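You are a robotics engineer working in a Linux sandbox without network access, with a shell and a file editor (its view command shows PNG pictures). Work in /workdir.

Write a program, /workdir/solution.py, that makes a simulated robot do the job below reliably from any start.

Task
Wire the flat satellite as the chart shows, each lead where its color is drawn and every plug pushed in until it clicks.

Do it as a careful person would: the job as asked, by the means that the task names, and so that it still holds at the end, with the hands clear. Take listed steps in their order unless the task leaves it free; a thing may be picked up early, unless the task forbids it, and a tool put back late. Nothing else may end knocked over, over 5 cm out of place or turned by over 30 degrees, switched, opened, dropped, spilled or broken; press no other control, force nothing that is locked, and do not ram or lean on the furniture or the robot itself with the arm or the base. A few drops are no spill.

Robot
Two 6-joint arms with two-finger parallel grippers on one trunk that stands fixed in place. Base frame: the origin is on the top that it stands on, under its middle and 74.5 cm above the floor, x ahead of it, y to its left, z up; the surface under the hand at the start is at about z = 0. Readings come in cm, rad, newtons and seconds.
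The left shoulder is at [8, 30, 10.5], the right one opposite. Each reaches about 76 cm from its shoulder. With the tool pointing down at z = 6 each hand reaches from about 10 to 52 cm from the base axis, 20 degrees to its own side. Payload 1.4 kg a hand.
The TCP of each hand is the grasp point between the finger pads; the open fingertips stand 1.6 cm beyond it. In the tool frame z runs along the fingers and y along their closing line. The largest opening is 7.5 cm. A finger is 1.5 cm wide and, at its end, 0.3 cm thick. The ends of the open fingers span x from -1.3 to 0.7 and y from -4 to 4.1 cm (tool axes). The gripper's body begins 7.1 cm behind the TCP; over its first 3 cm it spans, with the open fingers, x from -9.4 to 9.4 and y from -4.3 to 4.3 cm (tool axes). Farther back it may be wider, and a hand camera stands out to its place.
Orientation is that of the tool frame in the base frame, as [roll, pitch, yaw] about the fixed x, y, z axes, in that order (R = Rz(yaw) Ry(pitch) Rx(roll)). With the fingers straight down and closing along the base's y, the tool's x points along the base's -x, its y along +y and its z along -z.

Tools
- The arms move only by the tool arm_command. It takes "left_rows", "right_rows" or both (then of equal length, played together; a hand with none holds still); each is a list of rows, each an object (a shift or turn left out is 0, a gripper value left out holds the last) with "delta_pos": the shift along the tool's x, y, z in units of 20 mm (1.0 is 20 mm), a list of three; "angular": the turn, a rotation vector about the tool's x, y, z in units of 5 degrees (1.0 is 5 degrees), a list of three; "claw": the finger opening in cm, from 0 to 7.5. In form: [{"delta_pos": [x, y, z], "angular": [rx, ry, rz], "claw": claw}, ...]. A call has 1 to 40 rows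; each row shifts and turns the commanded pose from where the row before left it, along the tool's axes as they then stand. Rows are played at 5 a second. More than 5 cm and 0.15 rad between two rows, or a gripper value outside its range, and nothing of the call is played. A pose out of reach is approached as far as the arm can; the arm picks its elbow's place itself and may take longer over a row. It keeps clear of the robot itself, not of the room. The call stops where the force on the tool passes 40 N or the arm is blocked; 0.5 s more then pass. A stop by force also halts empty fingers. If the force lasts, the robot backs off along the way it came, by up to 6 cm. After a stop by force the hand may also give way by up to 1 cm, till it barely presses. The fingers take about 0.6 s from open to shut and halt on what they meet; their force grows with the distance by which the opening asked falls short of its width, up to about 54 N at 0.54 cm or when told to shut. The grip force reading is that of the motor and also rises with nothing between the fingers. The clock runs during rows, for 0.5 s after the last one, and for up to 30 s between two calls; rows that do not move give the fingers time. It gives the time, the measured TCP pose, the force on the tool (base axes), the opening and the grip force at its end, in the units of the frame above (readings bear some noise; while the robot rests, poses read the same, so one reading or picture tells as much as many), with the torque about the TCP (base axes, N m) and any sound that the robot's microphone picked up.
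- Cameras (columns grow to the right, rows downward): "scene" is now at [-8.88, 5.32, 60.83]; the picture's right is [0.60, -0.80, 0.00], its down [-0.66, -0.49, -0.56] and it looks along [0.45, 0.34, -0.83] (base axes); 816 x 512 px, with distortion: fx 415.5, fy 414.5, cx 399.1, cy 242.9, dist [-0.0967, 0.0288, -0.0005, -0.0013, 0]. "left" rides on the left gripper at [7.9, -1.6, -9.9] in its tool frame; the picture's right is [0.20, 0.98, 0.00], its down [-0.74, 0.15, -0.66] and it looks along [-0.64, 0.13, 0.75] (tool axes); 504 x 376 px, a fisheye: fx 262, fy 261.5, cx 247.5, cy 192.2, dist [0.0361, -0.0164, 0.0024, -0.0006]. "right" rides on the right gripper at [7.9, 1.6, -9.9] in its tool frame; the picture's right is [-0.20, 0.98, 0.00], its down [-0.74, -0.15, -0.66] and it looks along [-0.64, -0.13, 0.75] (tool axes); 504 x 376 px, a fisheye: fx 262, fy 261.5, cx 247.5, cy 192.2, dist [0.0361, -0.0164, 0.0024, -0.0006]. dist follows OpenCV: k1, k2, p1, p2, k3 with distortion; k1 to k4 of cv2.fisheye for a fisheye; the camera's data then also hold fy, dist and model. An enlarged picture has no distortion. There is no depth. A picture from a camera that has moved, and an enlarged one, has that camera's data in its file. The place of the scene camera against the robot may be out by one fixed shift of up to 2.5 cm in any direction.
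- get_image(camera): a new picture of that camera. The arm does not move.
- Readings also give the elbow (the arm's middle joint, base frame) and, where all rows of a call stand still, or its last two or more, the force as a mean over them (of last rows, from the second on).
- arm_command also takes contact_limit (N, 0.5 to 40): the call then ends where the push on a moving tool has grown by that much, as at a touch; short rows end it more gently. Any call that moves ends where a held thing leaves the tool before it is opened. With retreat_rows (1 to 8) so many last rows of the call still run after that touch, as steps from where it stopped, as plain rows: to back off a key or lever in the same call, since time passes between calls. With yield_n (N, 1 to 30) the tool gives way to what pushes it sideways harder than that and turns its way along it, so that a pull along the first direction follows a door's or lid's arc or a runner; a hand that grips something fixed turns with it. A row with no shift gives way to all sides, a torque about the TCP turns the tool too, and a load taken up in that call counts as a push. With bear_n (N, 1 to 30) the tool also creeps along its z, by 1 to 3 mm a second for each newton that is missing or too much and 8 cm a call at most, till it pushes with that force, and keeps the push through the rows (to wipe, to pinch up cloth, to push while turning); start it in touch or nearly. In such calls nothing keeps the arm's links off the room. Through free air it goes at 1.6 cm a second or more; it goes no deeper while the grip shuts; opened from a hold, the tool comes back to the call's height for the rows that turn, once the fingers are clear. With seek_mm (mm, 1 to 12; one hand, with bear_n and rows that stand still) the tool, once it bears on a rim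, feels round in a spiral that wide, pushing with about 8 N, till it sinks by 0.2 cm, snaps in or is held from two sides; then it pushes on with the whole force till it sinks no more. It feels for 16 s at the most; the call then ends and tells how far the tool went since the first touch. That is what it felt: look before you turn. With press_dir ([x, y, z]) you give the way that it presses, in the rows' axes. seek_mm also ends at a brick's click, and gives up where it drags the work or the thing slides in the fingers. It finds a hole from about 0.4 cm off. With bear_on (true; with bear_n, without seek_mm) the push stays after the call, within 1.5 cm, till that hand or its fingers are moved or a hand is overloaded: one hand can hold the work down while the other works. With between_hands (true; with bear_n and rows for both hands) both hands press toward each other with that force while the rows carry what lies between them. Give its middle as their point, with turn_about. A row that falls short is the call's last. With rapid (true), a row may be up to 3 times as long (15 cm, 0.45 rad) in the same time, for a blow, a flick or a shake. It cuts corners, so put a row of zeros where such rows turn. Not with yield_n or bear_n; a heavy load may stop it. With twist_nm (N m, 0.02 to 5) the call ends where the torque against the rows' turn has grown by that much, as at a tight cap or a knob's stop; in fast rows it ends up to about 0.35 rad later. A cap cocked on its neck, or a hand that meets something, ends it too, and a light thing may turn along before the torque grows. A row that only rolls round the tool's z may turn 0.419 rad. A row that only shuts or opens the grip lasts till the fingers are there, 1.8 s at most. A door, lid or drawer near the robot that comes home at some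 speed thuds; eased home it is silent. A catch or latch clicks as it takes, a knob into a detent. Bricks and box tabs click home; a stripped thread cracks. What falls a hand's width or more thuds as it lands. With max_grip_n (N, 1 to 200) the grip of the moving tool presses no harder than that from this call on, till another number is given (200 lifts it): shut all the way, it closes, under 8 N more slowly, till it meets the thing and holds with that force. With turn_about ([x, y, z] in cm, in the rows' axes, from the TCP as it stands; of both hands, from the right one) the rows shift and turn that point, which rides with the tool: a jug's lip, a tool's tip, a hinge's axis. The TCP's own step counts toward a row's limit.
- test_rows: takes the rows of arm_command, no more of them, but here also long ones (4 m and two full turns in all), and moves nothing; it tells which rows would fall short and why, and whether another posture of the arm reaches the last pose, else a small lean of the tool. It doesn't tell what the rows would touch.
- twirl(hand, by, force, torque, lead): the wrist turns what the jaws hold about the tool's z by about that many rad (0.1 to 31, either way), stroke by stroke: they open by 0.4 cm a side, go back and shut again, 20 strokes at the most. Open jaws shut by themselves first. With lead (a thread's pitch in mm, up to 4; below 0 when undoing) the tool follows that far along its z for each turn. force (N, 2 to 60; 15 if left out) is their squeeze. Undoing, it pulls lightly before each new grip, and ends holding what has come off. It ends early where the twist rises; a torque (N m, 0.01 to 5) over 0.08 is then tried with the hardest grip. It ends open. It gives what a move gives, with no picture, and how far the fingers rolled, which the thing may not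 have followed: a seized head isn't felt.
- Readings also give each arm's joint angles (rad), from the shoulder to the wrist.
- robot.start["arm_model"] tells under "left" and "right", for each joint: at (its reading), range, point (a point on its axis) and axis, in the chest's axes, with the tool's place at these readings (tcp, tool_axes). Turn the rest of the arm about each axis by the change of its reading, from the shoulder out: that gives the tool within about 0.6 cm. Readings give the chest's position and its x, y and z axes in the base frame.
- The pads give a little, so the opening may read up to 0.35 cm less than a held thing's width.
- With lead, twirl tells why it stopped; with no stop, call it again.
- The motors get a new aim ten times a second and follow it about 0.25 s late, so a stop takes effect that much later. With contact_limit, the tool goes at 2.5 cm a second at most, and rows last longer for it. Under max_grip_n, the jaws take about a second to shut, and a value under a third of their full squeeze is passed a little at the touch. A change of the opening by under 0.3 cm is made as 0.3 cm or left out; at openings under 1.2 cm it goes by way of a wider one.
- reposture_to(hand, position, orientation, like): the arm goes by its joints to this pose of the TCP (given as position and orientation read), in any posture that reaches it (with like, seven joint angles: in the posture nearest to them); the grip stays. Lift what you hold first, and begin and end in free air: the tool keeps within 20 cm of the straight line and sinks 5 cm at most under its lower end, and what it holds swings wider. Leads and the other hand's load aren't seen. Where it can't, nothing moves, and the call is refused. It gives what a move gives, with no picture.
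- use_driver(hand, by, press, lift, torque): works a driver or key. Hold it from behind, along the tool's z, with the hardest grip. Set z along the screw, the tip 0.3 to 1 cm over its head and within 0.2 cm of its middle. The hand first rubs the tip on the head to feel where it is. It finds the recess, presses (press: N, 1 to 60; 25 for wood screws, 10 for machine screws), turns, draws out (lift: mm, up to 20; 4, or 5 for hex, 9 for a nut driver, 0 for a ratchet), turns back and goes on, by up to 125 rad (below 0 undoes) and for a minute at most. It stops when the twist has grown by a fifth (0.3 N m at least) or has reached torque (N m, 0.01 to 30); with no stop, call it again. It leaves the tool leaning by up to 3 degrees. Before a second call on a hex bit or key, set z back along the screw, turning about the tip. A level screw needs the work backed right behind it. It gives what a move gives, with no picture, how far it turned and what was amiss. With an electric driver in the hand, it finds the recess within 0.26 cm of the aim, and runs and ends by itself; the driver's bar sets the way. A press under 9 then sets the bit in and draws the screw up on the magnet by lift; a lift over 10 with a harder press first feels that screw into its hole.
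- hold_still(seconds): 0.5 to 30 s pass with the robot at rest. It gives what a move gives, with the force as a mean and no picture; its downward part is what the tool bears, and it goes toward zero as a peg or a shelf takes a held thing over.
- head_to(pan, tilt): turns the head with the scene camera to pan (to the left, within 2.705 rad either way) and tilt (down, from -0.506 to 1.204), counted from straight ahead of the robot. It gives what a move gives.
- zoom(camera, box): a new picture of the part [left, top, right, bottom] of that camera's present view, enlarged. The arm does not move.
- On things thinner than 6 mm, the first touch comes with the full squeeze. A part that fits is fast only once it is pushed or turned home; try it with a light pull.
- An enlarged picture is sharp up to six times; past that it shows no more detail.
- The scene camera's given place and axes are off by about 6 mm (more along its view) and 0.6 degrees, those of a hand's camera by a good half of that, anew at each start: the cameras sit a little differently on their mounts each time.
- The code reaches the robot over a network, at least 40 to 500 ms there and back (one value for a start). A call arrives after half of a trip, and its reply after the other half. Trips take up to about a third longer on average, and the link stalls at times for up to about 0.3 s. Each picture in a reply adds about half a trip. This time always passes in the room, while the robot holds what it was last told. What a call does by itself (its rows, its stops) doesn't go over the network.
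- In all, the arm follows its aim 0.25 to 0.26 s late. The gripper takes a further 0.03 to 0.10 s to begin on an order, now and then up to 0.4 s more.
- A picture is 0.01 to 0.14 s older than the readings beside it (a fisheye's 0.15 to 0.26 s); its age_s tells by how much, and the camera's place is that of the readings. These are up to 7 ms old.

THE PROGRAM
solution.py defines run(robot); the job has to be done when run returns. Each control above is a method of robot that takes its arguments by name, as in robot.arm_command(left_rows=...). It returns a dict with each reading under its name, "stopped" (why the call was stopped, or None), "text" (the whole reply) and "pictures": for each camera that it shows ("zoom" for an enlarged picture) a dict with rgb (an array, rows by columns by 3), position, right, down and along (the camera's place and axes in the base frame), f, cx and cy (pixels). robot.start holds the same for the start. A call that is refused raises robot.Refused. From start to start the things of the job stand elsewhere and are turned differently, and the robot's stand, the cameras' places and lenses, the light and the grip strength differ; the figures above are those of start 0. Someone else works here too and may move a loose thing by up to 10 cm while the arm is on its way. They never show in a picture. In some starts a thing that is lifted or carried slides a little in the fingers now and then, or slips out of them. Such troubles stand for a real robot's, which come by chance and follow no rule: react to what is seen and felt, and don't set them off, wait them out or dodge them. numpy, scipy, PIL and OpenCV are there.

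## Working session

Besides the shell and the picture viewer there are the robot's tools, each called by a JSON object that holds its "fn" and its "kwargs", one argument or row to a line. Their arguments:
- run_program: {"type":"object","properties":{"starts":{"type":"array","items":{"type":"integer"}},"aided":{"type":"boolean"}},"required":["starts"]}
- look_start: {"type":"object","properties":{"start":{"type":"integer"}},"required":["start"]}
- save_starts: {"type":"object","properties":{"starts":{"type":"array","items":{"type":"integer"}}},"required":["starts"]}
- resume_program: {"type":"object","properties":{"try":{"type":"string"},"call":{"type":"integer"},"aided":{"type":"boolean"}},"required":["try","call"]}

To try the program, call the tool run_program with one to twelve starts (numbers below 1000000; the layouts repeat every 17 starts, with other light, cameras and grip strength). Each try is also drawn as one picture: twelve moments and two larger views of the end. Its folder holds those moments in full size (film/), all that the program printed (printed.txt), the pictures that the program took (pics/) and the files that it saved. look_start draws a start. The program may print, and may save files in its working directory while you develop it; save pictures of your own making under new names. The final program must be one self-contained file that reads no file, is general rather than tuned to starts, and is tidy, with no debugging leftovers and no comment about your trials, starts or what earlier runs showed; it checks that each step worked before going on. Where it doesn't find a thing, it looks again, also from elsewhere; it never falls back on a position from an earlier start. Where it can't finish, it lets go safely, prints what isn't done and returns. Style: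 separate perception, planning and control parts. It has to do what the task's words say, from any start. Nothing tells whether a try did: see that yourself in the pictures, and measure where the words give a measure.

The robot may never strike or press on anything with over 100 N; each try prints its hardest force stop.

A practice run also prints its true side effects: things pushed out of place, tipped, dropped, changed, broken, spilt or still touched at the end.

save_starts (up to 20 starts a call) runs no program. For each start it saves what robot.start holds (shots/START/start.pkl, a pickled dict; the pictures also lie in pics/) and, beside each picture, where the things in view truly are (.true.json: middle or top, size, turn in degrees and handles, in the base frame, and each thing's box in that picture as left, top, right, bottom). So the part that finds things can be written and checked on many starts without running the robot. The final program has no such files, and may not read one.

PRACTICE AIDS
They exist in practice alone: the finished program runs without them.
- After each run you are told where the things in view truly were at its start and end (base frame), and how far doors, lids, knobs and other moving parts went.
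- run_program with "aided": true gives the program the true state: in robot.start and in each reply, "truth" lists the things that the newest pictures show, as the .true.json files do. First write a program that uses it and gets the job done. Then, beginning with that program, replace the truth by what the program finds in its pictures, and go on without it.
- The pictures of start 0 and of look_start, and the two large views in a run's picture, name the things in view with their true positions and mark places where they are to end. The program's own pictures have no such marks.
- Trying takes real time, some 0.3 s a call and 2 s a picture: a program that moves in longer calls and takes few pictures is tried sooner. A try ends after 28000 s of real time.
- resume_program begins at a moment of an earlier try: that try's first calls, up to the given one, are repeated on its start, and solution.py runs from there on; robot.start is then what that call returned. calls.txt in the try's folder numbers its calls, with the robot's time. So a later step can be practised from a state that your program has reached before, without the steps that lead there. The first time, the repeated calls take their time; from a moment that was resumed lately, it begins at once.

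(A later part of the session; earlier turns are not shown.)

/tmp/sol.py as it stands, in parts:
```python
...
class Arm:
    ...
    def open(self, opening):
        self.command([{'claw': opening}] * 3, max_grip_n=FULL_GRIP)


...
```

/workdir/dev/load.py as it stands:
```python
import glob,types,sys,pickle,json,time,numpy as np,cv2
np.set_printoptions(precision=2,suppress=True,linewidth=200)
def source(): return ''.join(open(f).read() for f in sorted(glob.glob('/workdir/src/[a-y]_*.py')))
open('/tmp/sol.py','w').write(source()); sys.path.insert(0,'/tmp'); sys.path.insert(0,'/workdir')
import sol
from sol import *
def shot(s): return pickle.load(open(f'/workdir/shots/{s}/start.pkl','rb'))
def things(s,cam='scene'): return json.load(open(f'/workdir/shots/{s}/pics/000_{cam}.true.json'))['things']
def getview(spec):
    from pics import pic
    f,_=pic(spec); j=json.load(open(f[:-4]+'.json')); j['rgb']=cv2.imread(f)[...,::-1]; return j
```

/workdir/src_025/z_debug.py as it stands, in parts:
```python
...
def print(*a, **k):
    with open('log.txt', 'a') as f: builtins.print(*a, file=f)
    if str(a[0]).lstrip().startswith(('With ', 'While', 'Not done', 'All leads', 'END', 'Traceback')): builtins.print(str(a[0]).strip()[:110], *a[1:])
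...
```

```bash
cd /workdir && awk '/ yaw POWER B /{f=1} f{print} /clicked/{if(f) exit}' runs/025_start3/log.txt | cut -c1-170 | head -110
```

```text
66s #40 yaw POWER B -5.0
71s #42 sight 52 [ 0.13 -0.05  0.07] [ 0.06 -0.09 -0.04]
71s #42 offsets [-0.29 -0.15 -0.27  0.12 -0.22 -0.16] [33.59 19.53  3.6 ]
71s #43 held [0.46 0.09 1.71] th 31.8 [1.  0.6 1. ] w 1.36 at [45.14 25.32  8.27] tilt 1 TRUE [44.8, 25.3, 8.2] yaw -174 tilt 1
74s #45 sight 52 [0.1  0.02 0.05] [ 0.07 -0.    0.11]
74s #46 held [0.34 0.07 1.82] th 32.7 [1.   0.45 1.  ] w 1.36 at [45.43 24.98  7.1 ] tilt 1 TRUE [45.0, 24.9, 7.1] yaw -175 tilt 1
78s #47 aim [-0.03 -0.07 -0.26]
78s #47 before push  TRUE [44.8, 24.9, 6.1] yaw -174 tilt 1
79s #48  push [ 0.02 -0.08  0.04] F [0.6, 1.5, 2.4] 0.0 
81s #49  push [-0.1  -0.05 -0.1 ] F [-1.5, 0.7, 3.1] 2.0 
82s #50  push [-0.13 -0.03 -0.16] F [-1.0, 0.7, 6.5] 5.0 
84s #51  push [-0.17  0.07 -0.21] F [-1.1, 0.5, 9.2] 8.0 
88s #53 sight 43 [0.09 0.07 0.05] [ 0.04 -0.04  0.09]
88s #53 offsets [-0.22 -0.17 -0.22  0.1  -0.22 -0.13] [33.58 19.5   3.6 ]
88s #54 held [0.29 0.07 1.9 ] th 34.7 [0.97 0.52 1.  ] w 1.36 at [45.3  24.95  5.8 ] tilt 2 TRUE [44.8, 24.9, 5.9] yaw -174 tilt 1
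88s #54 felt [0.46 0.04 1.64]
88s #54 missed  TRUE [44.8, 24.9, 5.9] yaw -174 tilt 1
93s #57 sight 50 [ 0.07 -0.01  0.08] [0.08 0.   0.14]
96s #58 aim [ 0.03 -0.05  0.08]
96s #58 before push  TRUE [45.1, 24.9, 6.4] yaw -174 tilt 3
97s #59  push [ 0.04 -0.05  0.01] F [2.7, 0.8, 0.4] 0.0 
99s #60  push [ 0.   -0.01 -0.11] F [1.4, 0.3, 4.2] 2.0 
101s #61  push [-0.05 -0.01 -0.15] F [0.6, -0.1, 6.5] 5.0 
102s #62  push [-0.08  0.02 -0.2 ] F [-2.4, 0.1, 8.5] 8.0 
107s #64 sight 41 [0.08 0.06 0.03] [0.07 0.01 0.15]
107s #65 held [0.29 0.08 1.89] th 34.9 [0.91 0.36 0.88] w 1.36 at [45.57 24.98  5.79] tilt 0 TRUE [45.1, 24.9, 5.9] yaw -174 tilt 3
107s #65 felt [0.49 0.04 1.58]
107s #65 missed  TRUE [45.1, 24.9, 5.9] yaw -174 tilt 3
111s #68 sight 51 [0.1  0.03 0.06] [ 0.03 -0.    0.11]
114s #69 aim [0.01 0.01 0.04]
114s #69 before push  TRUE [45.1, 25.0, 6.3] yaw -175 tilt 3
116s #70  push [ 0.08 -0.07  0.1 ] F [-0.3, 0.8, 1.6] 0.0 
118s #71  push [-0.05 -0.01 -0.04] F [1.2, 0.6, 5.3] 2.0 
119s #72  push [-0.13 -0.02 -0.12] F [0.6, 0.9, 7.7] 5.0 
121s #73  push [-0.18  0.02 -0.17] F [-1.8, 0.3, 9.1] 8.0 
125s #75 sight 40 [0.09 0.   0.03] [0.08 0.02 0.09]
125s #76 held [0.22 0.08 2.07] th 38.6 [0.91 0.45 0.74] w 1.36 at [45.77 24.97  5.7 ] tilt 4 TRUE [45.1, 25.0, 5.9] yaw -174 tilt 3
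125s #76 felt [0.57 0.01 1.52]
125s #76 missed  TRUE [45.1, 25.0, 5.9] yaw -174 tilt 3
130s #79 sight 47 [0.11 0.01 0.07] [ 0.04 -0.1   0.11]
130s #79 offsets [-0.18 -0.18 -0.18  0.09 -0.23 -0.12] [33.58 19.48  3.6 ]
133s #80 aim [-0.02  0.05 -0.02]
133s #80 before push  TRUE [45.2, 25.1, 6.2] yaw -174 tilt 7
134s #81  push [-0.04  0.07  0.02] F [-0.4, 1.0, 2.8] 0.0 
136s #82  push [-0.08  0.02 -0.02] F [1.4, -0.1, 5.7] 2.0 
138s #83  push [-0.1   0.03 -0.1 ] F [1.0, -0.2, 8.0] 5.0 
140s #84  push [-0.15  0.11 -0.15] F [-0.1, -0.5, 10.3] 8.0 
145s #86 sight 39 [0.07 0.02 0.04] [ 0.07 -0.06  0.14]
145s #87 held [0.43 0.08 1.64] th 31.2 [0.88 0.5  0.86] w 1.36 at [45.42 25.    5.94] tilt 8 TRUE [45.2, 25.0, 5.9] yaw -174 tilt 7
145s #87 felt [0.49 0.07 1.56]
145s #87 missed  TRUE [45.2, 25.0, 5.9] yaw -174 tilt 7
147s #88 yaw POWER B 15.0
150s #90 sight 39 [0.06 0.03 0.02] [0.   0.09 0.14]
150s #90 offsets [-0.15 -0.19 -0.15  0.07 -0.23 -0.13] [33.58 19.47  3.6 ]
150s #91 held [0.34 0.05 1.78] th 32.5 [0.95 0.59 1.  ] w 1.36 at [45.43 24.98  8.46] tilt 1 TRUE [45.1, 24.9, 8.5] yaw -155 tilt 1
153s #93 sight 41 [0.04 0.01 0.04] [-0.01 -0.03  0.16]
153s #94 held [0.36 0.06 1.73] th 32.3 [0.99 0.45 1.  ] w 1.36 at [45.35 24.82  7.03] tilt 0 TRUE [45.0, 24.8, 7.0] yaw -155 tilt 0
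156s #95 aim [-0.03  0.07 -0.06]
156s #95 before push  TRUE [44.9, 25.0, 6.2] yaw -154 tilt 1
157s #96  push [-0.02 -0.14  0.06] F [0.2, 0.7, 1.4] 0.0 
159s #97  push [-0.08 -0.1  -0.1 ] F [0.3, -0.1, 4.1] 2.0 
161s #98  push [-0.11 -0.03 -0.14] F [-0.8, 1.9, 6.4] 5.0 
162s #99  push [-0.17 -0.13 -0.19] F [1.9, 0.5, 10.2] 8.0 
166s #101 sight 32 [0.04 0.11 0.01] [-0.06  0.11  0.21]
166s #101 offsets [-0.1  -0.2  -0.14  0.06 -0.22 -0.12] [33.58 19.46  3.6 ]
166s #102 held [0.3  0.09 1.88] th 34.7 [0.91 0.6  1.  ] w 1.36 at [45.29 24.93  5.78] tilt 2 TRUE [44.9, 24.8, 5.9] yaw -154 tilt 1
166s #102 felt [0.48 0.05 1.61]
166s #102 missed  TRUE [44.9, 24.8, 5.9] yaw -154 tilt 1
171s #105 sight 35 [ 0.04 -0.    0.05] [-0.05  0.    0.08]
174s #106 aim [-0.03  0.06 -0.04]
174s #106 before push  TRUE [45.1, 25.0, 6.2] yaw -155 tilt 3
175s #107  push [ 0.06 -0.03  0.07] F [1.3, 0.0, 1.6] 0.0 
177s #108  push [ 0.   -0.05 -0.06] F [-2.5, 1.0, 1.3] 2.0 
179s #109  push [-0.04 -0.04 -0.1 ] F [0.4, 0.4, 6.1] 5.0 
181s #110  push [-0.09 -0.08 -0.15] F [-0.5, -0.1, 9.4] 8.0 
185s #112 sight 32 [0.02 0.06 0.02] [-0.07  0.16  0.17]
185s #113 held [0.37 0.07 1.73] th 32.4 [0.9  0.48 0.88] w 1.36 at [45.38 24.96  5.86] tilt 3 TRUE [45.1, 24.9, 5.9] yaw -154 tilt 4
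185s #113 felt [0.49 0.04 1.54]
185s #113 missed  TRUE [45.1, 24.9, 5.9] yaw -154 tilt 4
189s #116 sight 37 [0.03 0.02 0.02] [ 0.   -0.04  0.1 ]
192s #117 aim [ 0.05 -0.04  0.15]
192s #117 before push  TRUE [45.2, 25.0, 6.4] yaw -155 tilt 1
194s #118  push [-0.11 -0.02 -0.07] F [0.6, -0.5, 3.9] 0.0 
196s #119  push [-0.15 -0.02 -0.2 ] F [-1.4, 0.2, 3.6] 2.0 
197s #120  push [-0.19 -0.01 -0.35] F [-1.7, 0.3, 4.8] 5.0 
199s #121  push [-0.2   0.02 -0.57] F [1.8, -0.4, 11.0] 8.0 
201s #122  push [-0.31 -0.   -0.75] F [-0.4, 0.1, 14.1] 12.0 
202s #123  push [-0.47  0.04 -1.28] F [-0.2, 0.4, 17.0] 16.0 snap
The yellow plug clicked into POWER B.
```

```bash
cd /workdir && cat > dev/push4.py <<'E'
import re,glob,sys,collections
import numpy as np
def nums(s): return [float(x) for x in re.findall(r'-?\d+\.?\d*',s)]
R=[]
for d in sorted(sum([glob.glob('/workdir/runs/'+p) for p in sys.argv[1].split(',')],[])):
    L=open(d+'/log.txt').read().split('\n'); seq=None
    for l in L:
        m=re.search(r'#\d+ yaw ([A-Z ]+) (-?\d+)',l)
        if m:
            if not seq or seq['s']!=m[1] or seq['done']: seq=dict(run=d.split('/')[-1],s=m[1],t=[],done=False,felt=[]); R.append(seq)
            seq['yaw']=int(m[2])
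        elif seq and not seq['done']:
            if ' held [' in l: th=float(re.search(r'th (\S+)',l)[1]); h=nums(l.split('held')[1].split(']')[0])
            if ' felt ' in l: f=nums(l.split('felt')[1]); seq['t'][-1]['felt']=np.hypot(f[0]-h[0],f[2]-h[2])*np.sign(h[2]-f[2])
            if 'before push' in l: seq['t'].append(dict(th=th,felt=None))
            if 'clicked' in l: seq['done']=True
            if l.startswith('With'): seq=None
R=[s for s in R if s['t']]
print(len(R),collections.Counter(len(s['t']) if s['done'] else -len(s['t']) for s in R))
for lo,hi in ((-20,12),(12,17),(17,22),(22,27),(27,32),(32,50)):
    S=[s for s in R if lo<=s['t'][0]['th']<hi]
    print(lo,hi,len(S),'first ok %.2f'%np.mean([s['done'] and len(s['t'])==1 for s in S]),'mean tries %.2f'%np.mean([len(s['t']) for s in S]))
for s in R:
    if len(s['t'])>1: print(s['run'],s['s'],s['yaw'],s['done'],' '.join('%.0f:%s'%(t['th'],'%+.2f'%t['felt'] if t['felt'] is not None else '-') for t in s['t']))
E
python3 dev/push4.py '023_*,024_*,025_*'
```

```text
Traceback (most recent call last):
  File "/workdir/dev/push4.py", line 6, in <module>
    L=open(d+'/log.txt').read().split('\n'); seq=None
      ~~~~^^^^^^^^^^^^^^
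FileNotFoundError: [Errno 2] No such file or directory: '/workdir/runs/023_start0/log.txt'
```

```bash
cd /workdir && python3 dev/push4.py '021_*,022_*,024_*,025_*'
```

```text
251 Counter({1: 172, 2: 35, -12: 20, 3: 6, -1: 5, 4: 4, 5: 3, 9: 2, 7: 2, -9: 1, -4: 1})
-20 12 5 first ok 0.60 mean tries 1.80
12 17 21 first ok 0.67 mean tries 2.57
17 22 86 first ok 0.73 mean tries 2.53
22 27 72 first ok 0.61 mean tries 2.19
27 32 55 first ok 0.75 mean tries 1.96
32 50 11 first ok 0.64 mean tries 2.73
021_start0 POWER B -5 True 26:- 28:- 27:-
021_start0 RADIO POWER 20 False 26:- 28:- 28:- 29:- 28:- 28:- 30:- 28:- 30:- 31:- 29:- 30:-
021_start0 RADIO POWER 20 False 33:- 38:- 35:- 39:- 31:- 31:- 31:- 33:- 31:- 31:- 30:- 32:-
021_start0 RADIO POWER -50 True 21:- 22:- 22:- 23:- 22:- 23:- 22:- 23:- 23:-
021_start1 POWER B 30 False 17:- 17:- 17:- 17:- 18:- 17:- 18:- 18:- 17:- 18:- 17:- 18:-
021_start1 POWER B 30 False 17:- 16:- 17:- 17:- 17:- 18:- 17:- 17:- 18:- 18:- 17:- 18:-
021_start1 POWER B 30 False 18:- 18:- 20:- 22:- 22:- 23:- 23:- 23:- 22:- 22:- 23:- 23:-
021_start10 POWER B 30 False 16:- 15:- 16:- 15:- 16:- 15:- 15:- 16:- 16:- 16:- 17:- 16:-
021_start10 POWER B 30 False 18:- 18:- 18:- 19:- 20:- 20:- 20:- 20:- 21:- 22:- 21:- 22:-
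021_start10 POWER B -40 False 24:- 24:- 26:- 29:- 27:- 27:- 27:- 32:- 28:- 28:- 28:- 28:-
021_start11 POWER B -40 False 17:- 18:- 17:- 19:- 19:- 18:- 19:- 20:- 19:- 19:- 19:- 19:-
021_start14 POWER B -5 True 5:- 5:-
021_start14 RADIO POWER 20 False 27:- 26:- 26:- 27:- 28:- 28:- 29:- 29:- 30:- 30:- 31:- 31:-
021_start14 RADIO LINK -45 False 31:- 31:- 31:- 31:- 32:- 31:- 31:- 31:- 29:- 30:- 30:- 31:-
021_start14 RADIO LINK -45 False 28:- 30:- 29:- 29:- 30:- 30:- 30:- 29:- 27:- 28:- 29:- 29:-
021_start2 POWER B 30 False 16:- 17:- 16:- 17:- 17:- 17:- 17:- 17:- 17:- 17:- 17:- 17:-
021_start2 POWER B 30 False 20:- 21:- 22:- 23:- 24:- 24:- 26:- 26:- 26:- 26:- 26:- 27:-
021_start2 POWER B 30 False 23:- 24:- 24:- 25:- 25:- 26:- 26:- 26:- 25:- 26:- 26:- 26:-
021_start5 POWER B 30 False 20:- 20:- 19:- 21:- 20:- 20:- 20:- 22:- 21:- 22:- 21:- 23:-
021_start5 POWER B 30 False 21:- 22:- 22:- 22:- 22:- 21:- 22:- 24:- 25:- 26:- 27:- 25:-
021_start5 POWER B 30 False 32:- 38:- 34:- 36:- 22:- 22:- 22:- 23:- 23:- 24:- 23:- 25:-
021_start7 RADIO POWER -20 True 26:- 27:-
021_start7 RADIO LINK -45 False 26:- 27:- 26:- 27:- 27:- 27:- 27:- 28:- 28:- 28:- 28:- 28:-
021_start9 POWER B -5 True 25:- 25:- 26:-
021_start9 RADIO POWER -50 True 22:- 23:- 23:- 24:- 23:- 41:- 38:- 26:- 23:-
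021_start9 RADIO LINK -45 False 27:- 28:- 28:- 28:- 29:- 28:- 28:- 29:- 28:-
021_start9 RADIO LINK -50 False 18:- 17:- 18:- 18:- 18:- 18:- 18:- 19:- 19:- 19:- 20:- 19:-
022_start0 POWER B -5 True 23:+0.22 23:-
022_start0 COMPUTER POWER 5 True 19:+0.69 20:-0.06 19:-
022_start1 COMPUTER SUN -15 True 26:+0.17 25:-
022_start1 BATTERY OUT -15 True 20:+0.51 20:-0.18 21:+0.50 21:-0.15 22:+0.54 22:-0.30 22:-
022_start10 POWER B -5 True 26:+0.09 24:-
022_start10 COMPUTER POWER -20 True 16:+0.24 14:-0.14 14:+0.32 14:-0.12 16:-
022_start11 COMPUTER LINK -20 True 10:+0.14 8:+0.01 17:-0.26 9:-
022_start11 SENSOR OUT -30 True 27:+0.09 26:-
022_start14 RADIO LINK -10 True 32:+0.38 33:-
022_start14 BATTERY OUT 35 True 16:+0.43 16:-0.17 17:-
022_start2 BATTERY OUT 5 True 18:+0.56 19:-0.16 19:-
022_start4 POWER B -10 True 22:+0.37 22:-
022_start4 COMPUTER POWER 40 True 16:+0.27 14:-0.26 15:-0.18 15:-
022_start7 COMPUTER LINK -20 True 18:-0.22 16:-
022_start9 COMPUTER LINK 0 True 25:+0.47 23:-0.09 25:-
022_start9 BATTERY OUT -40 True 36:+0.21 37:-
024_start7 COMPUTER POWER 25 True 26:-0.27 26:-
024_start9 POWER A 0 True 24:+0.12 23:-
025_start0 POWER B -5 True 18:+0.18 16:-
025_start0 COMPUTER SUN -20 True 23:+0.31 22:-
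025_start12 RADIO POWER -15 True 27:+0.00 27:-
025_start13 POWER B -5 True 14:-0.04 13:-
025_start14 RADIO LINK -10 True 30:+0.27 30:-
025_start14 POWER A 0 True 24:+0.18 22:-
025_start14 SENSOR OUT -35 True 20:+0.30 19:-
025_start14 COMPUTER SUN -10 True 28:+0.20 26:-
025_start15 POWER B -5 True 28:-0.12 16:-
025_start15 RADIO POWER -15 True 32:+0.41 33:+0.69 36:+0.40 32:-
025_start15 RADIO LINK -5 True 23:+0.31 23:-
025_start16 SENSOR OUT -30 True 19:+0.17 19:-
025_start3 POWER B 15 True 33:+0.31 35:+0.37 35:+0.65 39:+0.10 32:+0.32 35:+0.22 32:-
025_start3 RADIO POWER -15 True 22:+0.34 23:-
025_start3 RADIO LINK -5 True 27:+0.26 26:-
025_start3 POWER A 0 True 24:+0.22 24:-
025_start3 SENSOR OUT -25 True 22:+0.27 22:-
025_start3 POWER BAT 5 True 22:+0.42 22:-
025_start4 POWER B -5 True 16:+0.18 16:-
025_start4 COMPUTER LINK 10 True 32:-0.19 31:-
025_start4 POWER A 5 True 22:+0.17 22:-
025_start4 COMPUTER POWER -105 True 22:-0.32 22:-
025_start4 COMPUTER SUN -5 False 50:- 52:- 71:- 71:-
025_start6 POWER B -5 True 18:+0.03 16:-
025_start7 COMPUTER LINK 15 True 30:+0.69 31:-0.08 32:+0.70 30:-0.13 34:-
025_start8 SENSOR OUT -25 True 24:+0.14 22:-
025_start8 COMPUTER SUN -25 True 30:+0.43 30:+0.47 29:+0.70 32:+0.41 27:-
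025_start9 RADIO POWER -15 True 29:+0.69 29:+0.40 41:+0.31 30:-
025_start9 RADIO LINK -10 True 30:+0.16 30:-
```

```bash
cd /workdir && cat dev/push3.py | head -40; python3 -c "
import pickle; b=pickle.load(open('dev/boards.pkl','rb')); print(type(b)); print(list(b.items())[:3] if isinstance(b,dict) else b[:3])"; tail -5 runs/025_start9/printed.txt | cut -c1-600; ls shots | head -30
```

```text
import re,glob,sys
for d in sorted(glob.glob('/workdir/runs/'+sys.argv[1])):
    cur=None; out=[]
    for l in open(d+'/log.txt'):
        if 'before push' in l: cur=[d.split('start')[1]+' '+l.split()[1]+' '+''.join(re.findall(r'TRUE (\[.*\])',l)),[],'']; out.append(cur)
        elif ' push [' in l:
            m=re.search(r'push \[(.*?)\] F \[.*, (.*)\] (\S+) ?(.*)',l); cur[1].append('%.2f'%-float(m[1].split()[2])); cur[2]=m[4]
        elif ' missed' in l and 'With' not in l: cur[2]='MISS '+''.join(re.findall(r'TRUE (\[.*\])',l))
    for c in out:
        if 'MISS' in c[2] or len(c[1])>7 or len(sys.argv)>2: print(c[0],' '.join(c[1]),c[2])
<class 'dict'>
[(0, (array([25.66666667, 19.33333333,  3.6       ]), array([[ 0.99939083,  0.0348995 ,  0.        ],
       [-0.0348995 ,  0.99939083,  0.        ],
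       [ 0.        ,  0.        ,  1.        ]]))), (1, (array([35.66666667, 20.        ,  3.6       ]), array([[1., 0., 0.],
       [0., 1., 0.],
       [0., 0., 1.]]))), (2, (array([33. , 19. ,  3.6]), array([[1., 0., 0.],
       [0., 1., 0.],
       [0., 0., 1.]])))]
With the orange lead: the plug does not turn upright in this grip.
With the green lead: the left arm stopped in row 1 (left hand): the force on the tool passed its limit at 40 N
With the green lead: the fingers missed the plug.
All leads are plugged in.
END seated 10 real 2940
0
1
10
11
12
13
14
15
16
2
3
4
5
6
7
8
9
```

```bash
cd /workdir/dev && cat > bias.py <<'E'
from load import *
import re
def nums(s): return np.array([float(x) for x in re.findall(r'-?\d+\.?\d*',s)])
T={}
for s in range(17):
    T[s]={t['name']:t for t in things(s)}
print({k:(v['centre'],v['yaw']) for k,v in T[3].items()})
E
python3 bias.py
```

```text
Traceback (most recent call last):
  File "/workdir/dev/bias.py", line 7, in <module>
    print({k:(v['centre'],v['yaw']) for k,v in T[3].items()})
                          ~^^^^^^^
KeyError: 'yaw'
```

```bash
cd /workdir/dev && python3 -c "
from load import *
for t in things(3): print(str(t)[:250])"; ls ../runs/025_start9
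```

```text
{'name': 'red lead', 'centre': [34.3, 41.9, 0.3], 'corners': [[40.2, 39.7, 0.2], [40.8, 42.4, 0.2], [27.7, 45.4, 0.8], [25.9, 41.6, 0.8]], 'top_z': 0.8, 'box': [290, 104, 361, 166]}
{'name': 'red plug', 'centre': [25.8, 46.3, 0.8], 'size': [1.5, 1.5, 4.6], 'yaw': -115.0, 'tilt': 90, 'foot_top_z': [0.0, 1.5], 'box': [264, 147, 291, 164]}
{'name': 'red plug', 'centre': [24.0, 42.5, 0.8], 'size': [1.5, 1.5, 4.6], 'yaw': -115.0, 'tilt': 90, 'foot_top_z': [0.0, 1.5], 'box': [277, 163, 304, 180]}
{'name': 'orange lead', 'centre': [45.6, 52.4, 0.3], 'corners': [[51.6, 50.3, 0.2], [51.7, 53.6, 0.2], [37.8, 54.7, 0.8], [37.7, 50.6, 0.8]], 'top_z': 0.8, 'box': [279, 49, 344, 99]}
{'name': 'orange plug', 'centre': [35.7, 54.8, 0.8], 'size': [1.5, 1.5, 4.6], 'yaw': -92.0, 'tilt': 90, 'foot_top_z': [0.0, 1.5], 'box': [262, 89, 281, 109]}
{'name': 'orange plug', 'centre': [35.6, 50.6, 0.8], 'size': [1.5, 1.5, 4.6], 'yaw': -92.0, 'tilt': 90, 'foot_top_z': [0.0, 1.5], 'box': [281, 98, 300, 117]}
{'name': 'yellow lead', 'centre': [37.0, 68.8, 0.3], 'corners': [[31.0, 63.4, 0.8], [43.3, 69.9, 0.2], [41.8, 72.8, 0.2], [29.1, 67.1, 0.8]], 'top_z': 0.8, 'box': [205, 48, 235, 98]}
{'name': 'yellow plug', 'centre': [27.2, 66.1, 0.8], 'size': [1.5, 1.5, 4.6], 'yaw': -63.0, 'tilt': 90, 'foot_top_z': [0.0, 1.5]}
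{'name': 'yellow plug', 'centre': [29.1, 62.4, 0.8], 'size': [1.5, 1.5, 4.6], 'yaw': -63.0, 'tilt': 90, 'foot_top_z': [0.0, 1.5]}
{'name': 'blue lead', 'centre': [28.9, -8.0, 0.3], 'corners': [[23.7, -14.1, 0.8], [34.8, -5.7, 0.2], [32.9, -3.1, 0.2], [21.3, -10.7, 0.8]], 'top_z': 0.8, 'box': [590, 245, 657, 342]}
{'name': 'blue plug', 'centre': [19.6, -11.9, 0.8], 'size': [1.5, 1.5, 4.6], 'yaw': -56.0, 'tilt': 90, 'foot_top_z': [0.0, 1.5], 'box': [621, 341, 640, 378]}
{'name': 'blue plug', 'centre': [22.0, -15.3, 0.8], 'size': [1.5, 1.5, 4.6], 'yaw': -56.0, 'tilt': 90, 'foot_top_z': [0.0, 1.5], 'box': [651, 336, 671, 374]}
{'name': 'green lead', 'centre': [45.4, -6.8, 0.3], 'corners': [[38.5, -10.2, 0.8], [49.5, -10.2, 0.2], [50.1, -3.0, 0.2], [38.5, -6.0, 0.7]], 'top_z': 0.8, 'box': [607, 166, 672, 237]}
{'name': 'green plug', 'centre': [36.4, -6.1, 0.8], 'size': [1.5, 1.5, 4.6], 'yaw': -90.0, 'tilt': 91, 'foot_top_z': [0.0, 1.6], 'box': [614, 226, 629, 253]}
{'name': 'green plug', 'centre': [36.4, -10.3, 0.8], 'size': [1.5, 1.5, 4.6], 'yaw': -89.0, 'tilt': 90, 'foot_top_z': [0.0, 1.5], 'box': [642, 237, 656, 265]}
{'name': 'heater collar', 'centre': [35.5, 103.0, 1.4], 'size': [5.6, 5.6, 2.8], 'yaw': -90.0, 'tilt': 0, 'foot_top_z': [0.0, 2.8], 'box': [64, 9, 91, 38]}
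calls.txt
ck14.pkl
ck149.pkl
ck208.pkl
ck249.pkl
ck291.pkl
ck311.pkl
ck351.pkl
ck390.pkl
ck404.pkl
ck418.pkl
ck457.pkl
ck494.pkl
ck56.pkl
ck76.pkl
film
film.png
log.txt
moves.pkl
pics
printed.txt
solution.py
```

```bash
cd /workdir && awk '/ yaw COMPUTER LINK/{f=1} f{print} /clicked/{if(f) exit}' runs/025_start7/log.txt | grep -v -E "offsets|aim|sight" | cut -c1-150 | head -70; echo; awk '/ yaw RADIO POWER/{f=1} f{print} /clicked/{if(f) exit}' runs/025_start9/log.txt | grep -v -E "offsets|aim|sight" | cut -c1-150 | head -14
```

```text
340s #169 yaw COMPUTER LINK -5.0
345s #172 held [ 0.96 -0.02  1.8 ] th 30.2 [1.   0.51 1.  ] w 1.34 at [20.69 19.34  8.34] tilt 1 TRUE [23.0, 19.4, 8.2] yaw -132 tilt 3
349s #175 held [0.94 0.01 1.8 ] th 30.3 [1.   0.43 0.97] w 1.34 at [21.09 19.46  7.2 ] tilt 1 TRUE [23.4, 19.6, 7.1] yaw -131 tilt 3
356s #177 before push  TRUE [23.7, 19.6, 6.3] yaw -130 tilt 2
358s #178  push [0.03 0.02 0.06] F [1.0, 0.5, 3.0] 0.0 
359s #179  push [-0.12 -0.05 -0.12] F [-0.9, -0.5, 3.5] 2.0 
361s #180  push [-0.22 -0.13 -0.22] F [0.2, 0.0, 5.0] 5.0 
363s #181  push [-0.28 -0.16 -0.35] F [-0.2, -0.6, 7.9] 8.0 
365s #182  push [-0.42 -0.24 -0.63] F [0.0, -2.4, 11.4] 12.0 
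367s #183  push [-0.65 -0.28 -0.97] F [-0.7, -1.5, 16.5] 16.0 
372s #186 held [ 0.98 -0.02  1.76] th 30.6 [1.   0.34 0.9 ] w 1.34 at [21.03 19.26  5.38] tilt 1 TRUE [23.5, 19.5, 5.3] yaw -130 tilt 3
372s #186 felt [ 1.33 -0.1   1.16]
372s #186 missed  TRUE [23.5, 19.5, 5.3] yaw -130 tilt 3
382s #190 before push  TRUE [24.2, 19.5, 5.9] yaw -131 tilt 2
384s #191  push [-0.   -0.02  0.42] F [-0.6, 0.1, 8.0] 0.0 
385s #192  push [ 0.03 -0.04  0.36] F [-4.1, 1.9, 7.0] 2.0 
387s #193  push [-0.06 -0.1   0.29] F [-1.9, 2.0, 10.2] 5.0 
389s #194  push [-0.14 -0.17  0.12] F [-2.3, 1.3, 13.7] 8.0 
392s #197 held [ 0.9  -0.01  1.84] th 32.4 [1.   0.46 1.  ] w 1.34 at [21.97 19.2   5.89] tilt 1 TRUE [24.4, 19.4, 5.9] yaw -131 tilt 1
392s #197 felt [ 0.86 -0.    1.91]
392s #197 missed  TRUE [24.4, 19.4, 5.9] yaw -131 tilt 1
402s #201 before push  TRUE [23.4, 19.5, 6.1] yaw -131 tilt 1
403s #202  push [0.03 0.03 0.  ] F [1.7, -2.3, 3.0] 0.0 
405s #203  push [ 0.03  0.01 -0.12] F [-1.0, -0.3, 3.2] 2.0 
407s #204  push [-0.1  -0.07 -0.22] F [-0.9, -0.9, 3.2] 5.0 
409s #205  push [-0.2  -0.15 -0.38] F [-0.9, 0.2, 7.1] 8.0 
   RAISED #206 blue plug [23.4, 19.5, 5.4]
410s #206  push [-0.4  -0.22 -0.75] F [-0.5, -1.4, 10.5] 12.0 
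412s #207  push [-0.67 -0.28 -1.06] F [-1.7, 0.8, 14.1] 16.0 
418s #210 held [ 0.98 -0.    1.72] th 30.3 [1.   0.25 1.  ] w 1.34 at [20.93 19.26  5.46] tilt 3 TRUE [23.4, 19.5, 5.3] yaw -131 tilt 0
418s #210 felt [ 1.34 -0.08  1.12]
418s #210 missed  TRUE [23.4, 19.5, 5.3] yaw -131 tilt 0
435s #217 before push  TRUE [24.2, 19.6, 5.9] yaw -131 tilt 3
437s #218  push [-0.01  0.    0.43] F [-1.1, 1.6, 9.7] 0.0 
439s #219  push [0.04 0.01 0.38] F [-1.9, 0.8, 11.6] 2.0 
441s #220  push [-0.04 -0.04  0.14] F [-1.6, 1.6, 10.7] 5.0 
443s #221  push [-0.09 -0.09  0.1 ] F [-4.0, -0.1, 14.9] 8.0 
446s #224 held [0.91 0.02 1.83] th 32.0 [1.   0.48 1.  ] w 1.34 at [22.08 19.31  5.89] tilt 1 TRUE [24.5, 19.5, 5.9] yaw -131 tilt 2
446s #224 felt [0.84 0.04 1.94]
446s #224 missed  TRUE [24.5, 19.5, 5.9] yaw -131 tilt 2
450s #225 yaw COMPUTER LINK 15.0
453s #228 held [0.8  0.07 2.03] th 34.4 [1.   0.43 0.95] w 1.34 at [20.91 19.45  8.52] tilt 3 TRUE [23.0, 19.6, 8.6] yaw -111 tilt 2
457s #231 held [0.86 0.07 1.96] th 33.6 [0.98 0.32 1.  ] w 1.34 at [20.84 19.48  7.35] tilt 0 TRUE [23.0, 19.6, 7.3] yaw -111 tilt 1
466s #234 before push  TRUE [23.5, 19.5, 6.4] yaw -111 tilt 1
468s #235  push [-0.03  0.08 -0.11] F [0.3, 1.6, 2.7] 0.0 
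469s #236  push [-0.05  0.04 -0.26] F [-0.9, -0.1, 3.6] 2.0 
471s #237  push [-0.12 -0.02 -0.47] F [0.0, -1.3, 6.8] 5.0 
473s #238  push [-0.22 -0.06 -0.61] F [-0.8, -1.1, 9.4] 8.0 
   RAISED #239 blue plug [23.4, 19.5, 5.4]
475s #239  push [-0.37 -0.13 -0.91] F [-1.1, 0.0, 11.0] 12.0 
477s #240  push [-0.53 -0.21 -1.45] F [-0.6, -1.6, 12.6] 16.0 snap
The blue plug clicked into COMPUTER LINK.

180s #99 yaw RADIO POWER -15.0
185s #102 held [0.65 0.05 2.22] th 29.5 [0.8  0.13 1.  ] w 1.36 at [35.86 15.59  8.31] tilt 1 TRUE [34.8, 15.6, 8.4] yaw -14 tilt 0
189s #105 held [0.65 0.02 2.18] th 29.3 [0.83 0.18 1.  ] w 1.36 at [35.93 15.32  7.05] tilt 1 TRUE [34.9, 15.3, 7.1] yaw -16 tilt 1
192s #106 before push  TRUE [34.9, 15.3, 6.4] yaw -15 tilt 1
194s #107  push [-0.07  0.01 -0.09] F [0.3, 0.2, 3.0] 0.0 
196s #108  push [-0.09  0.02 -0.11] F [1.3, -0.3, 5.3] 2.0 
198s #109  push [-0.12  0.02 -0.14] F [1.4, 0.3, 8.5] 5.0 
200s #110  push [-0.13  0.05 -0.18] F [2.4, -0.5, 4.9] 8.0 
203s #113 held [0.63 0.05 2.21] th 29.0 [0.78 0.08 0.96] w 1.36 at [36.05 15.35  5.44] tilt 0 TRUE [35.0, 15.3, 5.5] yaw -15 tilt 1
203s #113 felt [ 0.98 -0.03  1.61]
203s #113 missed  TRUE [35.0, 15.3, 5.5] yaw -15 tilt 1
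212s #117 before push  TRUE [35.5, 15.2, 5.9] yaw -15 tilt 1
214s #118  push [0.03 0.03 0.24] F [1.2, -0.1, 6.2] 0.0 
215s #119  push [0.02 0.02 0.23] F [-0.1, 0.9, 6.6] 2.0 
```

```bash
cd /workdir && grep -n "" runs/025_start4/log.txt | awk '/ yaw SENSOR OUT/{f=1} f{print} /#49[0-9]/{if(f) exit}' | grep -v -E "offsets|aim|sight| push" | cut -c1-210 | head -50
```

```text
324:649s #401 yaw SENSOR OUT -45.0
327:653s #404 held [0.53 0.07 1.98] th 28.3 [1.   0.28 1.  ] w 1.34 at [17.13  6.    7.84] tilt 1 TRUE [18.1, 6.0, 7.7] yaw -217 tilt 2
329:655s #407 held [0.53 0.07 1.92] th 28.6 [1.   0.35 1.  ] w 1.34 at [17.32  6.17  6.78] tilt 1 TRUE [18.4, 6.2, 6.6] yaw -215 tilt 1
338:The green plug clicked into SENSOR OUT.
339:673s #417 ========= green ['COMPUTER SUN'] real 2362
341:676s #419 hand sees green [ 14.77 -12.1    0.76] yaw -128 s0.58 TRUE [15.9, -11.5, 0.8] yaw -131 tilt 90; 
342:676s #419 grasp left (True, -0.2, -0.17, 0, 0) [ 14.77 -12.1    0.76]
344:682s #421 hand sees green [ 14.8  -11.45   0.48] yaw -130 s0.61 TRUE [15.9, -11.5, 0.8] yaw -131 tilt 90; 
345:683s #423 refine [ 14.7  -11.49   0.8 ] d [-0.1  -0.03  0.32] yaw -130 rise 1 [0.96 0.24 1.  ]  TRUE [15.9, -11.5, 0.8] yaw -131 tilt 90
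346:688s #426 down err [0.25 0.04 0.45] held [ 0.91 -0.02  1.58] th 79 F [5.4, -0.6, 12.5]
347:693s #429 wall (-3.5, -17.0, -1.5707963267948966, 0.31)
348:698s #431 held [ 1.24 -0.02  1.38] th 42.7 [0.57 0.12 0.2 ] w 1.36 at [13.65 -0.27  6.45] tilt 26 TRUE [14.8, 0.0, 6.1] yaw -236 tilt 63
349:698s #431 yaw COMPUTER SUN -5.0
352:703s #434 held [ 1.17 -0.02  1.54] th 50.6 [0.68 0.08 0.5 ] w 1.34 at [17.16 14.59  7.71] tilt 9 TRUE [17.9, 14.5, 7.4] yaw -139 tilt 38
354:706s #437 held [1.08 0.05 1.68] th 50.3 [0.73 0.23 0.4 ] w 1.34 at [17.56 14.64  6.41] tilt 8 TRUE [18.2, 14.5, 6.2] yaw -138 tilt 38
366:   #448 ["left hand out of reach, approached as far as the arm can: row 3 (row 3: the arm would meet the robot's body; short by 0.6 cm and 0.017 rad)"]
370:733s #452 held [ 0.75 -0.    0.45] th 51.6 [0.29 0.35 0.12] w 1.34 at [16.73 15.06  5.81] tilt 10 TRUE [17.6, 15.1, 5.4] yaw -188 tilt 93
371:733s #452 missed  TRUE [17.6, 15.1, 5.4] yaw -188 tilt 93
379:747s #462 held [ 1.35  0.1  -0.17] th 71.3 [0.43 0.4  0.09] w 1.34 at [15.84 15.14  6.06] tilt 29 TRUE [17.5, 15.0, 5.5] yaw -188 tilt 93
380:747s #462 missed  TRUE [17.5, 15.0, 5.5] yaw -188 tilt 93
389:762s #473 held [ 0.95 -0.13  0.49] th 70.9 [0.24 0.39 0.4 ] w 1.34 at [16.6  14.85  5.86] tilt 29 TRUE [17.6, 15.0, 5.6] yaw -188 tilt 93
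390:762s #473 missed  TRUE [17.6, 15.0, 5.6] yaw -188 tilt 93
398:776s #483 held [1.31 0.11 0.01] th 78.0 [0.38 0.35 0.4 ] w 1.34 at [16.05 14.9   6.1 ] tilt 36 TRUE [17.6, 14.7, 5.7] yaw -188 tilt 93
399:776s #483 missed  TRUE [17.6, 14.7, 5.7] yaw -188 tilt 93
400:778s #484 wall (-3.5, -17.0, -1.5707963267948966, 0.62)
401:783s #486 held [1.39 0.01 0.06] th 130.2 [0.67 0.53 0.  ] w 1.34 at [13.86  0.86  8.85] tilt 113 TRUE [14.9, 0.5, 8.3] yaw 54 tilt 119
402:With the green lead: the plug does not turn upright in this grip.
403:785s #487 lay [ 6.66 -7.12  1.91] 170.91717814742157
404:797s #493 ========= green ['COMPUTER SUN'] real 2747
```

```bash
cd /workdir && awk '/=====/{f=1} f{print} /#200/{if(f) exit}' runs/025_start6/log.txt | grep -v -E "offsets|aim|sight| push" | cut -c1-230 | head -72
```

```text
22s #14 ========= yellow ['POWER B', 'RADIO POWER'] real 65
27s #16 hand sees yellow [29.78 69.31  0.5 ] yaw -127 s0.16 TRUE [29.2, 70.3, 0.8] yaw -149 tilt 90; [32.07 66.69  0.56] yaw -147 s0.16 TRUE [31.4, 66.7, 0.8] yaw -149 tilt 90; 
27s #16 grasp left (True, 0, 0, 0, 0) [32.07 66.69  0.56]
31s #18 hand sees yellow [32.31 66.56  1.02] yaw -148 s0.54 TRUE [31.4, 66.7, 0.8] yaw -149 tilt 90; [30.11 70.05  1.2 ] yaw -147 s0.48 TRUE [29.2, 70.3, 0.8] yaw -149 tilt 90; 
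33s #20 refine [32.34 66.58  1.04] d [0.03 0.02 0.02] yaw -148 rise 4 [1.   0.31 1.  ]  TRUE [31.4, 66.7, 0.8] yaw -149 tilt 90
39s #24 down err [0.26 0.33 0.13] held [ 1.26 -0.16  0.87] th 95 F [1.9, 1.4, 4.6]
43s #26 draw out [30.11 70.05  1.2 ] [29.95 47.8   0.74] 160.4281826366305
54s #29 look [39.14 41.64 20.08] [('o', [8.6, 48.8, 0.8], -151.0, 90), ('o', [10.7, 45.1, 0.8], -151.0, 90), ('y', [35.6, 40.6, 1.0], -249.0, 80), ('y', [37.2, 41.5, 19.0], -160.0, 75), ('g', [21.9, -3.3, 0.8], -143.0, 90), ('g', 
55s #31 wall (8.4, 18.2, 1.5707963267948966, 0.62)
59s #33 held [1.38 0.01 0.96] th 95.5 [0.97 0.69 0.75] w 1.34 at [32.8  40.76  6.8 ] tilt 60 TRUE [31.8, 40.8, 7.0] yaw -89 tilt 57
66s #37  tip err [-0.18  0.59 -0.44] lag [ 0.   0.1 -0.8  1.2 -1.8 -0.4] w 1.41
68s #38  tip err [-0.11  0.23 -0.13] lag [-0.2 -0.5 -0.7  0.9 -2.9 -0.4] w 1.44
70s #39  tip err [-0.03 -0.03  0.13] lag [-0.1 -0.2 -0.6  0.7 -2.7 -0.6] w 1.44
74s #42 held [ 0.64 -0.06  1.87] th 21.1 [0.92 0.54 1.  ] w 1.34 at [32.79 39.43  7.77] tilt 3 TRUE [31.8, 39.3, 7.9] yaw -79 tilt 4
74s #42 yaw POWER B -5.0
79s #45 held [0.6  0.08 1.96] th 22.0 [1.   0.49 0.8 ] w 1.34 at [36.15 24.96  8.01] tilt 1 TRUE [35.0, 25.2, 8.2] yaw -172 tilt 1
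82s #48 held [0.56 0.02 1.89] th 21.9 [1.   0.44 1.  ] w 1.34 at [35.99 24.63  6.82] tilt 0 TRUE [34.8, 24.8, 7.0] yaw -174 tilt 1
The yellow plug clicked into POWER B.
102s #58 ========= yellow ['RADIO POWER'] real 291
104s #60 hand sees yellow [37.62 37.15  4.3 ] yaw 143 s0.19 TRUE [40.4, 37.7, 1.5] yaw -232 tilt 60; 
104s #60 grasp left (True, 0.15, -0.33, -0.18, 0) [37.62 37.15  4.3 ]
109s #62 hand sees yellow [41.32 37.23  1.16] yaw 125 s0.38 TRUE [40.4, 37.7, 1.5] yaw -232 tilt 60; 
With the yellow lead: the yellow plug is not where it was seen.
113s #63 ========= yellow ['RADIO POWER'] real 314
116s #65 hand sees yellow [[40.4, 37.7, 1.5], [35.0, 25.0, 4.9]]
122s #69 head sees yellow [[40.4, 37.7, 1.5], [35.0, 25.0, 4.9]]
124s #72 head sees yellow [[40.4, 37.7, 1.5], [35.0, 25.0, 4.9]]
126s #75 head sees yellow [[40.4, 37.7, 1.5], [35.0, 25.0, 4.9]]
128s #78 head sees yellow [[40.4, 37.7, 1.5], [35.0, 25.0, 4.9]]
133s #80 hand sees yellow [37.6  36.43  4.07] yaw 154 s0.22 TRUE [40.4, 37.7, 1.5] yaw -232 tilt 60; 
133s #80 grasp left (True, 0.45, 0, -0.35, 0) [37.6  36.43  4.07]
137s #82 hand sees yellow [[40.4, 37.7, 1.5], [35.0, 25.0, 4.9]]
With the yellow lead: the yellow plug is not where it was seen.
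139s #83 ========= yellow ['RADIO POWER'] real 384
149s #89 standing [-0.03  0.12  0.09] 1.34 [-0.6, -0.3, 3.0]
151s #90 pull [ 0.02 -0.03  0.04] [-1.8, 0.3, -5.9] 
153s #91 pull [ 0.07 -0.08  0.06] [1.9, 0.1, -8.2] 
155s #92 pull [ 0.08 -0.12  0.09] [-2.0, 1.8, -11.4] 
   RAISED #93 yellow plug [35.0, 25.0, 5.2]
157s #93 pull [ 0.07 -0.11  0.41] [-3.4, 1.4, -12.6] 
   heard pop
158s #94 pull [ 3.56 -0.75  4.56] [-0.8, 0.6, -1.3] pop
160s #95 draw out [35.98 24.71  5.01] [30.02 45.17  0.74] 160.4281826366305
172s #98 look [38.98 39.18 19.95] [('r', [19.5, 47.0, 0.8], -196.0, 90), ('r', [18.4, 43.0, 0.8], -196.0, 90), ('o', [8.6, 48.8, 0.8], -151.0, 90), ('o', [10.7, 45.1, 0.8], -151.0, 90), ('y', [30.7, 44.1, 1.2], 50.0, 69), ('y', [3
173s #100 yaw POWER B -5.0
176s #103 held [-0.    0.01  1.37] th 16.4 [1.   0.49 1.  ] w 1.34 at [36.05 24.57  7.84] tilt 1 TRUE [35.1, 24.9, 7.8] yaw -173 tilt 0
180s #106 held [-0.1   0.01  1.5 ] th 17.7 [1.   0.31 1.  ] w 1.34 at [36.13 24.49  6.76] tilt 1 TRUE [35.0, 24.8, 6.8] yaw -173 tilt 1
192s #114 held [-0.03  0.02  1.35] th 16.4 [0.99 0.67 0.94] w 1.34 at [36.13 24.61  5.91] tilt 2 TRUE [35.1, 25.0, 5.9] yaw -173 tilt 1
192s #114 felt [-0.01  0.02  1.33]
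192s #114 missed  TRUE [35.1, 25.0, 5.9] yaw -173 tilt 1
   RAISED #124 yellow plug [35.0, 25.0, 5.4]
The yellow plug clicked into POWER B.
220s #129 ========= yellow ['RADIO POWER'] real 632
222s #131 hand sees yellow [32.4  42.52  0.53] yaw 151 s0.50 TRUE [31.3, 42.7, 0.8] yaw -210 tilt 90; 
222s #131 grasp left (True, 0, 0, 0, 0) [32.4  42.52  0.53]
227s #133 hand sees yellow [32.46 42.42  0.47] yaw 149 s0.62 TRUE [31.3, 42.7, 0.8] yaw -210 tilt 90; 
229s #135 refine [32.3  42.49  0.9 ] d [-0.16  0.07  0.43] yaw 150 rise 5 [0.99 0.21 0.88]  TRUE [31.3, 42.7, 0.8] yaw -210 tilt 90
232s #137 down err [ 0.05  0.03 -0.  ] held [ 0.87 -0.06  0.74] th 95 F [2.4, -0.7, 7.0]
236s #139 wall (0.5, 18.2, 1.5707963267948966, 0.62)
242s #141 held [ 0.87 -0.04  1.07] th 92.9 [0.97 0.75 0.6 ] w 1.34 at [24.99 40.58  6.49] tilt 58 TRUE [23.9, 40.6, 6.6] yaw -98 tilt 56
249s #145  tip err [-0.14  0.68 -0.3 ] lag [-0.6 -0.4 -0.6  0.9 -2.3 -1.1] w 1.44
251s #146  tip err [-0.    0.33  0.13] lag [-0.5 -0.1 -0.7  1.1 -3.2 -0.9] w 1.44
253s #147  tip err [0.15 0.27 0.23] lag [-0.6  0.3 -0.5  1.4 -4.  -0.9] w 1.44
254s #148  tip err [0.16 0.15 0.13] lag [-0.4  0.5 -0.4  1.7 -4.2 -0.9] w 1.44
255s #149  tip err [ 0.16 -0.01  0.12] lag [-0.3  0.6 -0.2  1.8 -3.9 -0.8] w 1.44
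259s #152 held [ 0.09 -0.05  2.09] th 30.3 [0.83 0.68 0.8 ] w 1.34 at [24.98 39.29  7.58] tilt 13 TRUE [24.0, 39.4, 7.6] yaw -98 tilt 14
259s #152 yaw RADIO POWER -15.0
264s #155 held [0.09 0.04 2.06] th 31.1 [1.   0.31 0.88] w 1.34 at [35.91 15.04  8.42] tilt 1 TRUE [35.0, 15.5, 8.3] yaw -202 tilt 1
268s #158 held [0.07 0.06 2.06] th 30.8 [1.   0.54 1.  ] w 1.34 at [35.99 14.75  7.07] tilt 1 TRUE [35.0, 15.2, 7.0] yaw -203 tilt 0
   #165 ['stopped in row 5 (left hand): the force on the tool passed its limit at 40 N (the readings are from after the stop); the commanded pose is now the measured one']
With the yellow lead: the left arm stopped in row 5 (left hand): the force on the tool passed its limit at 40 N (the readings are from after the stop); the commanded pose is now the measured one.
283s #166 lay [30.45 44.82  4.11] 147.0187770150053
```

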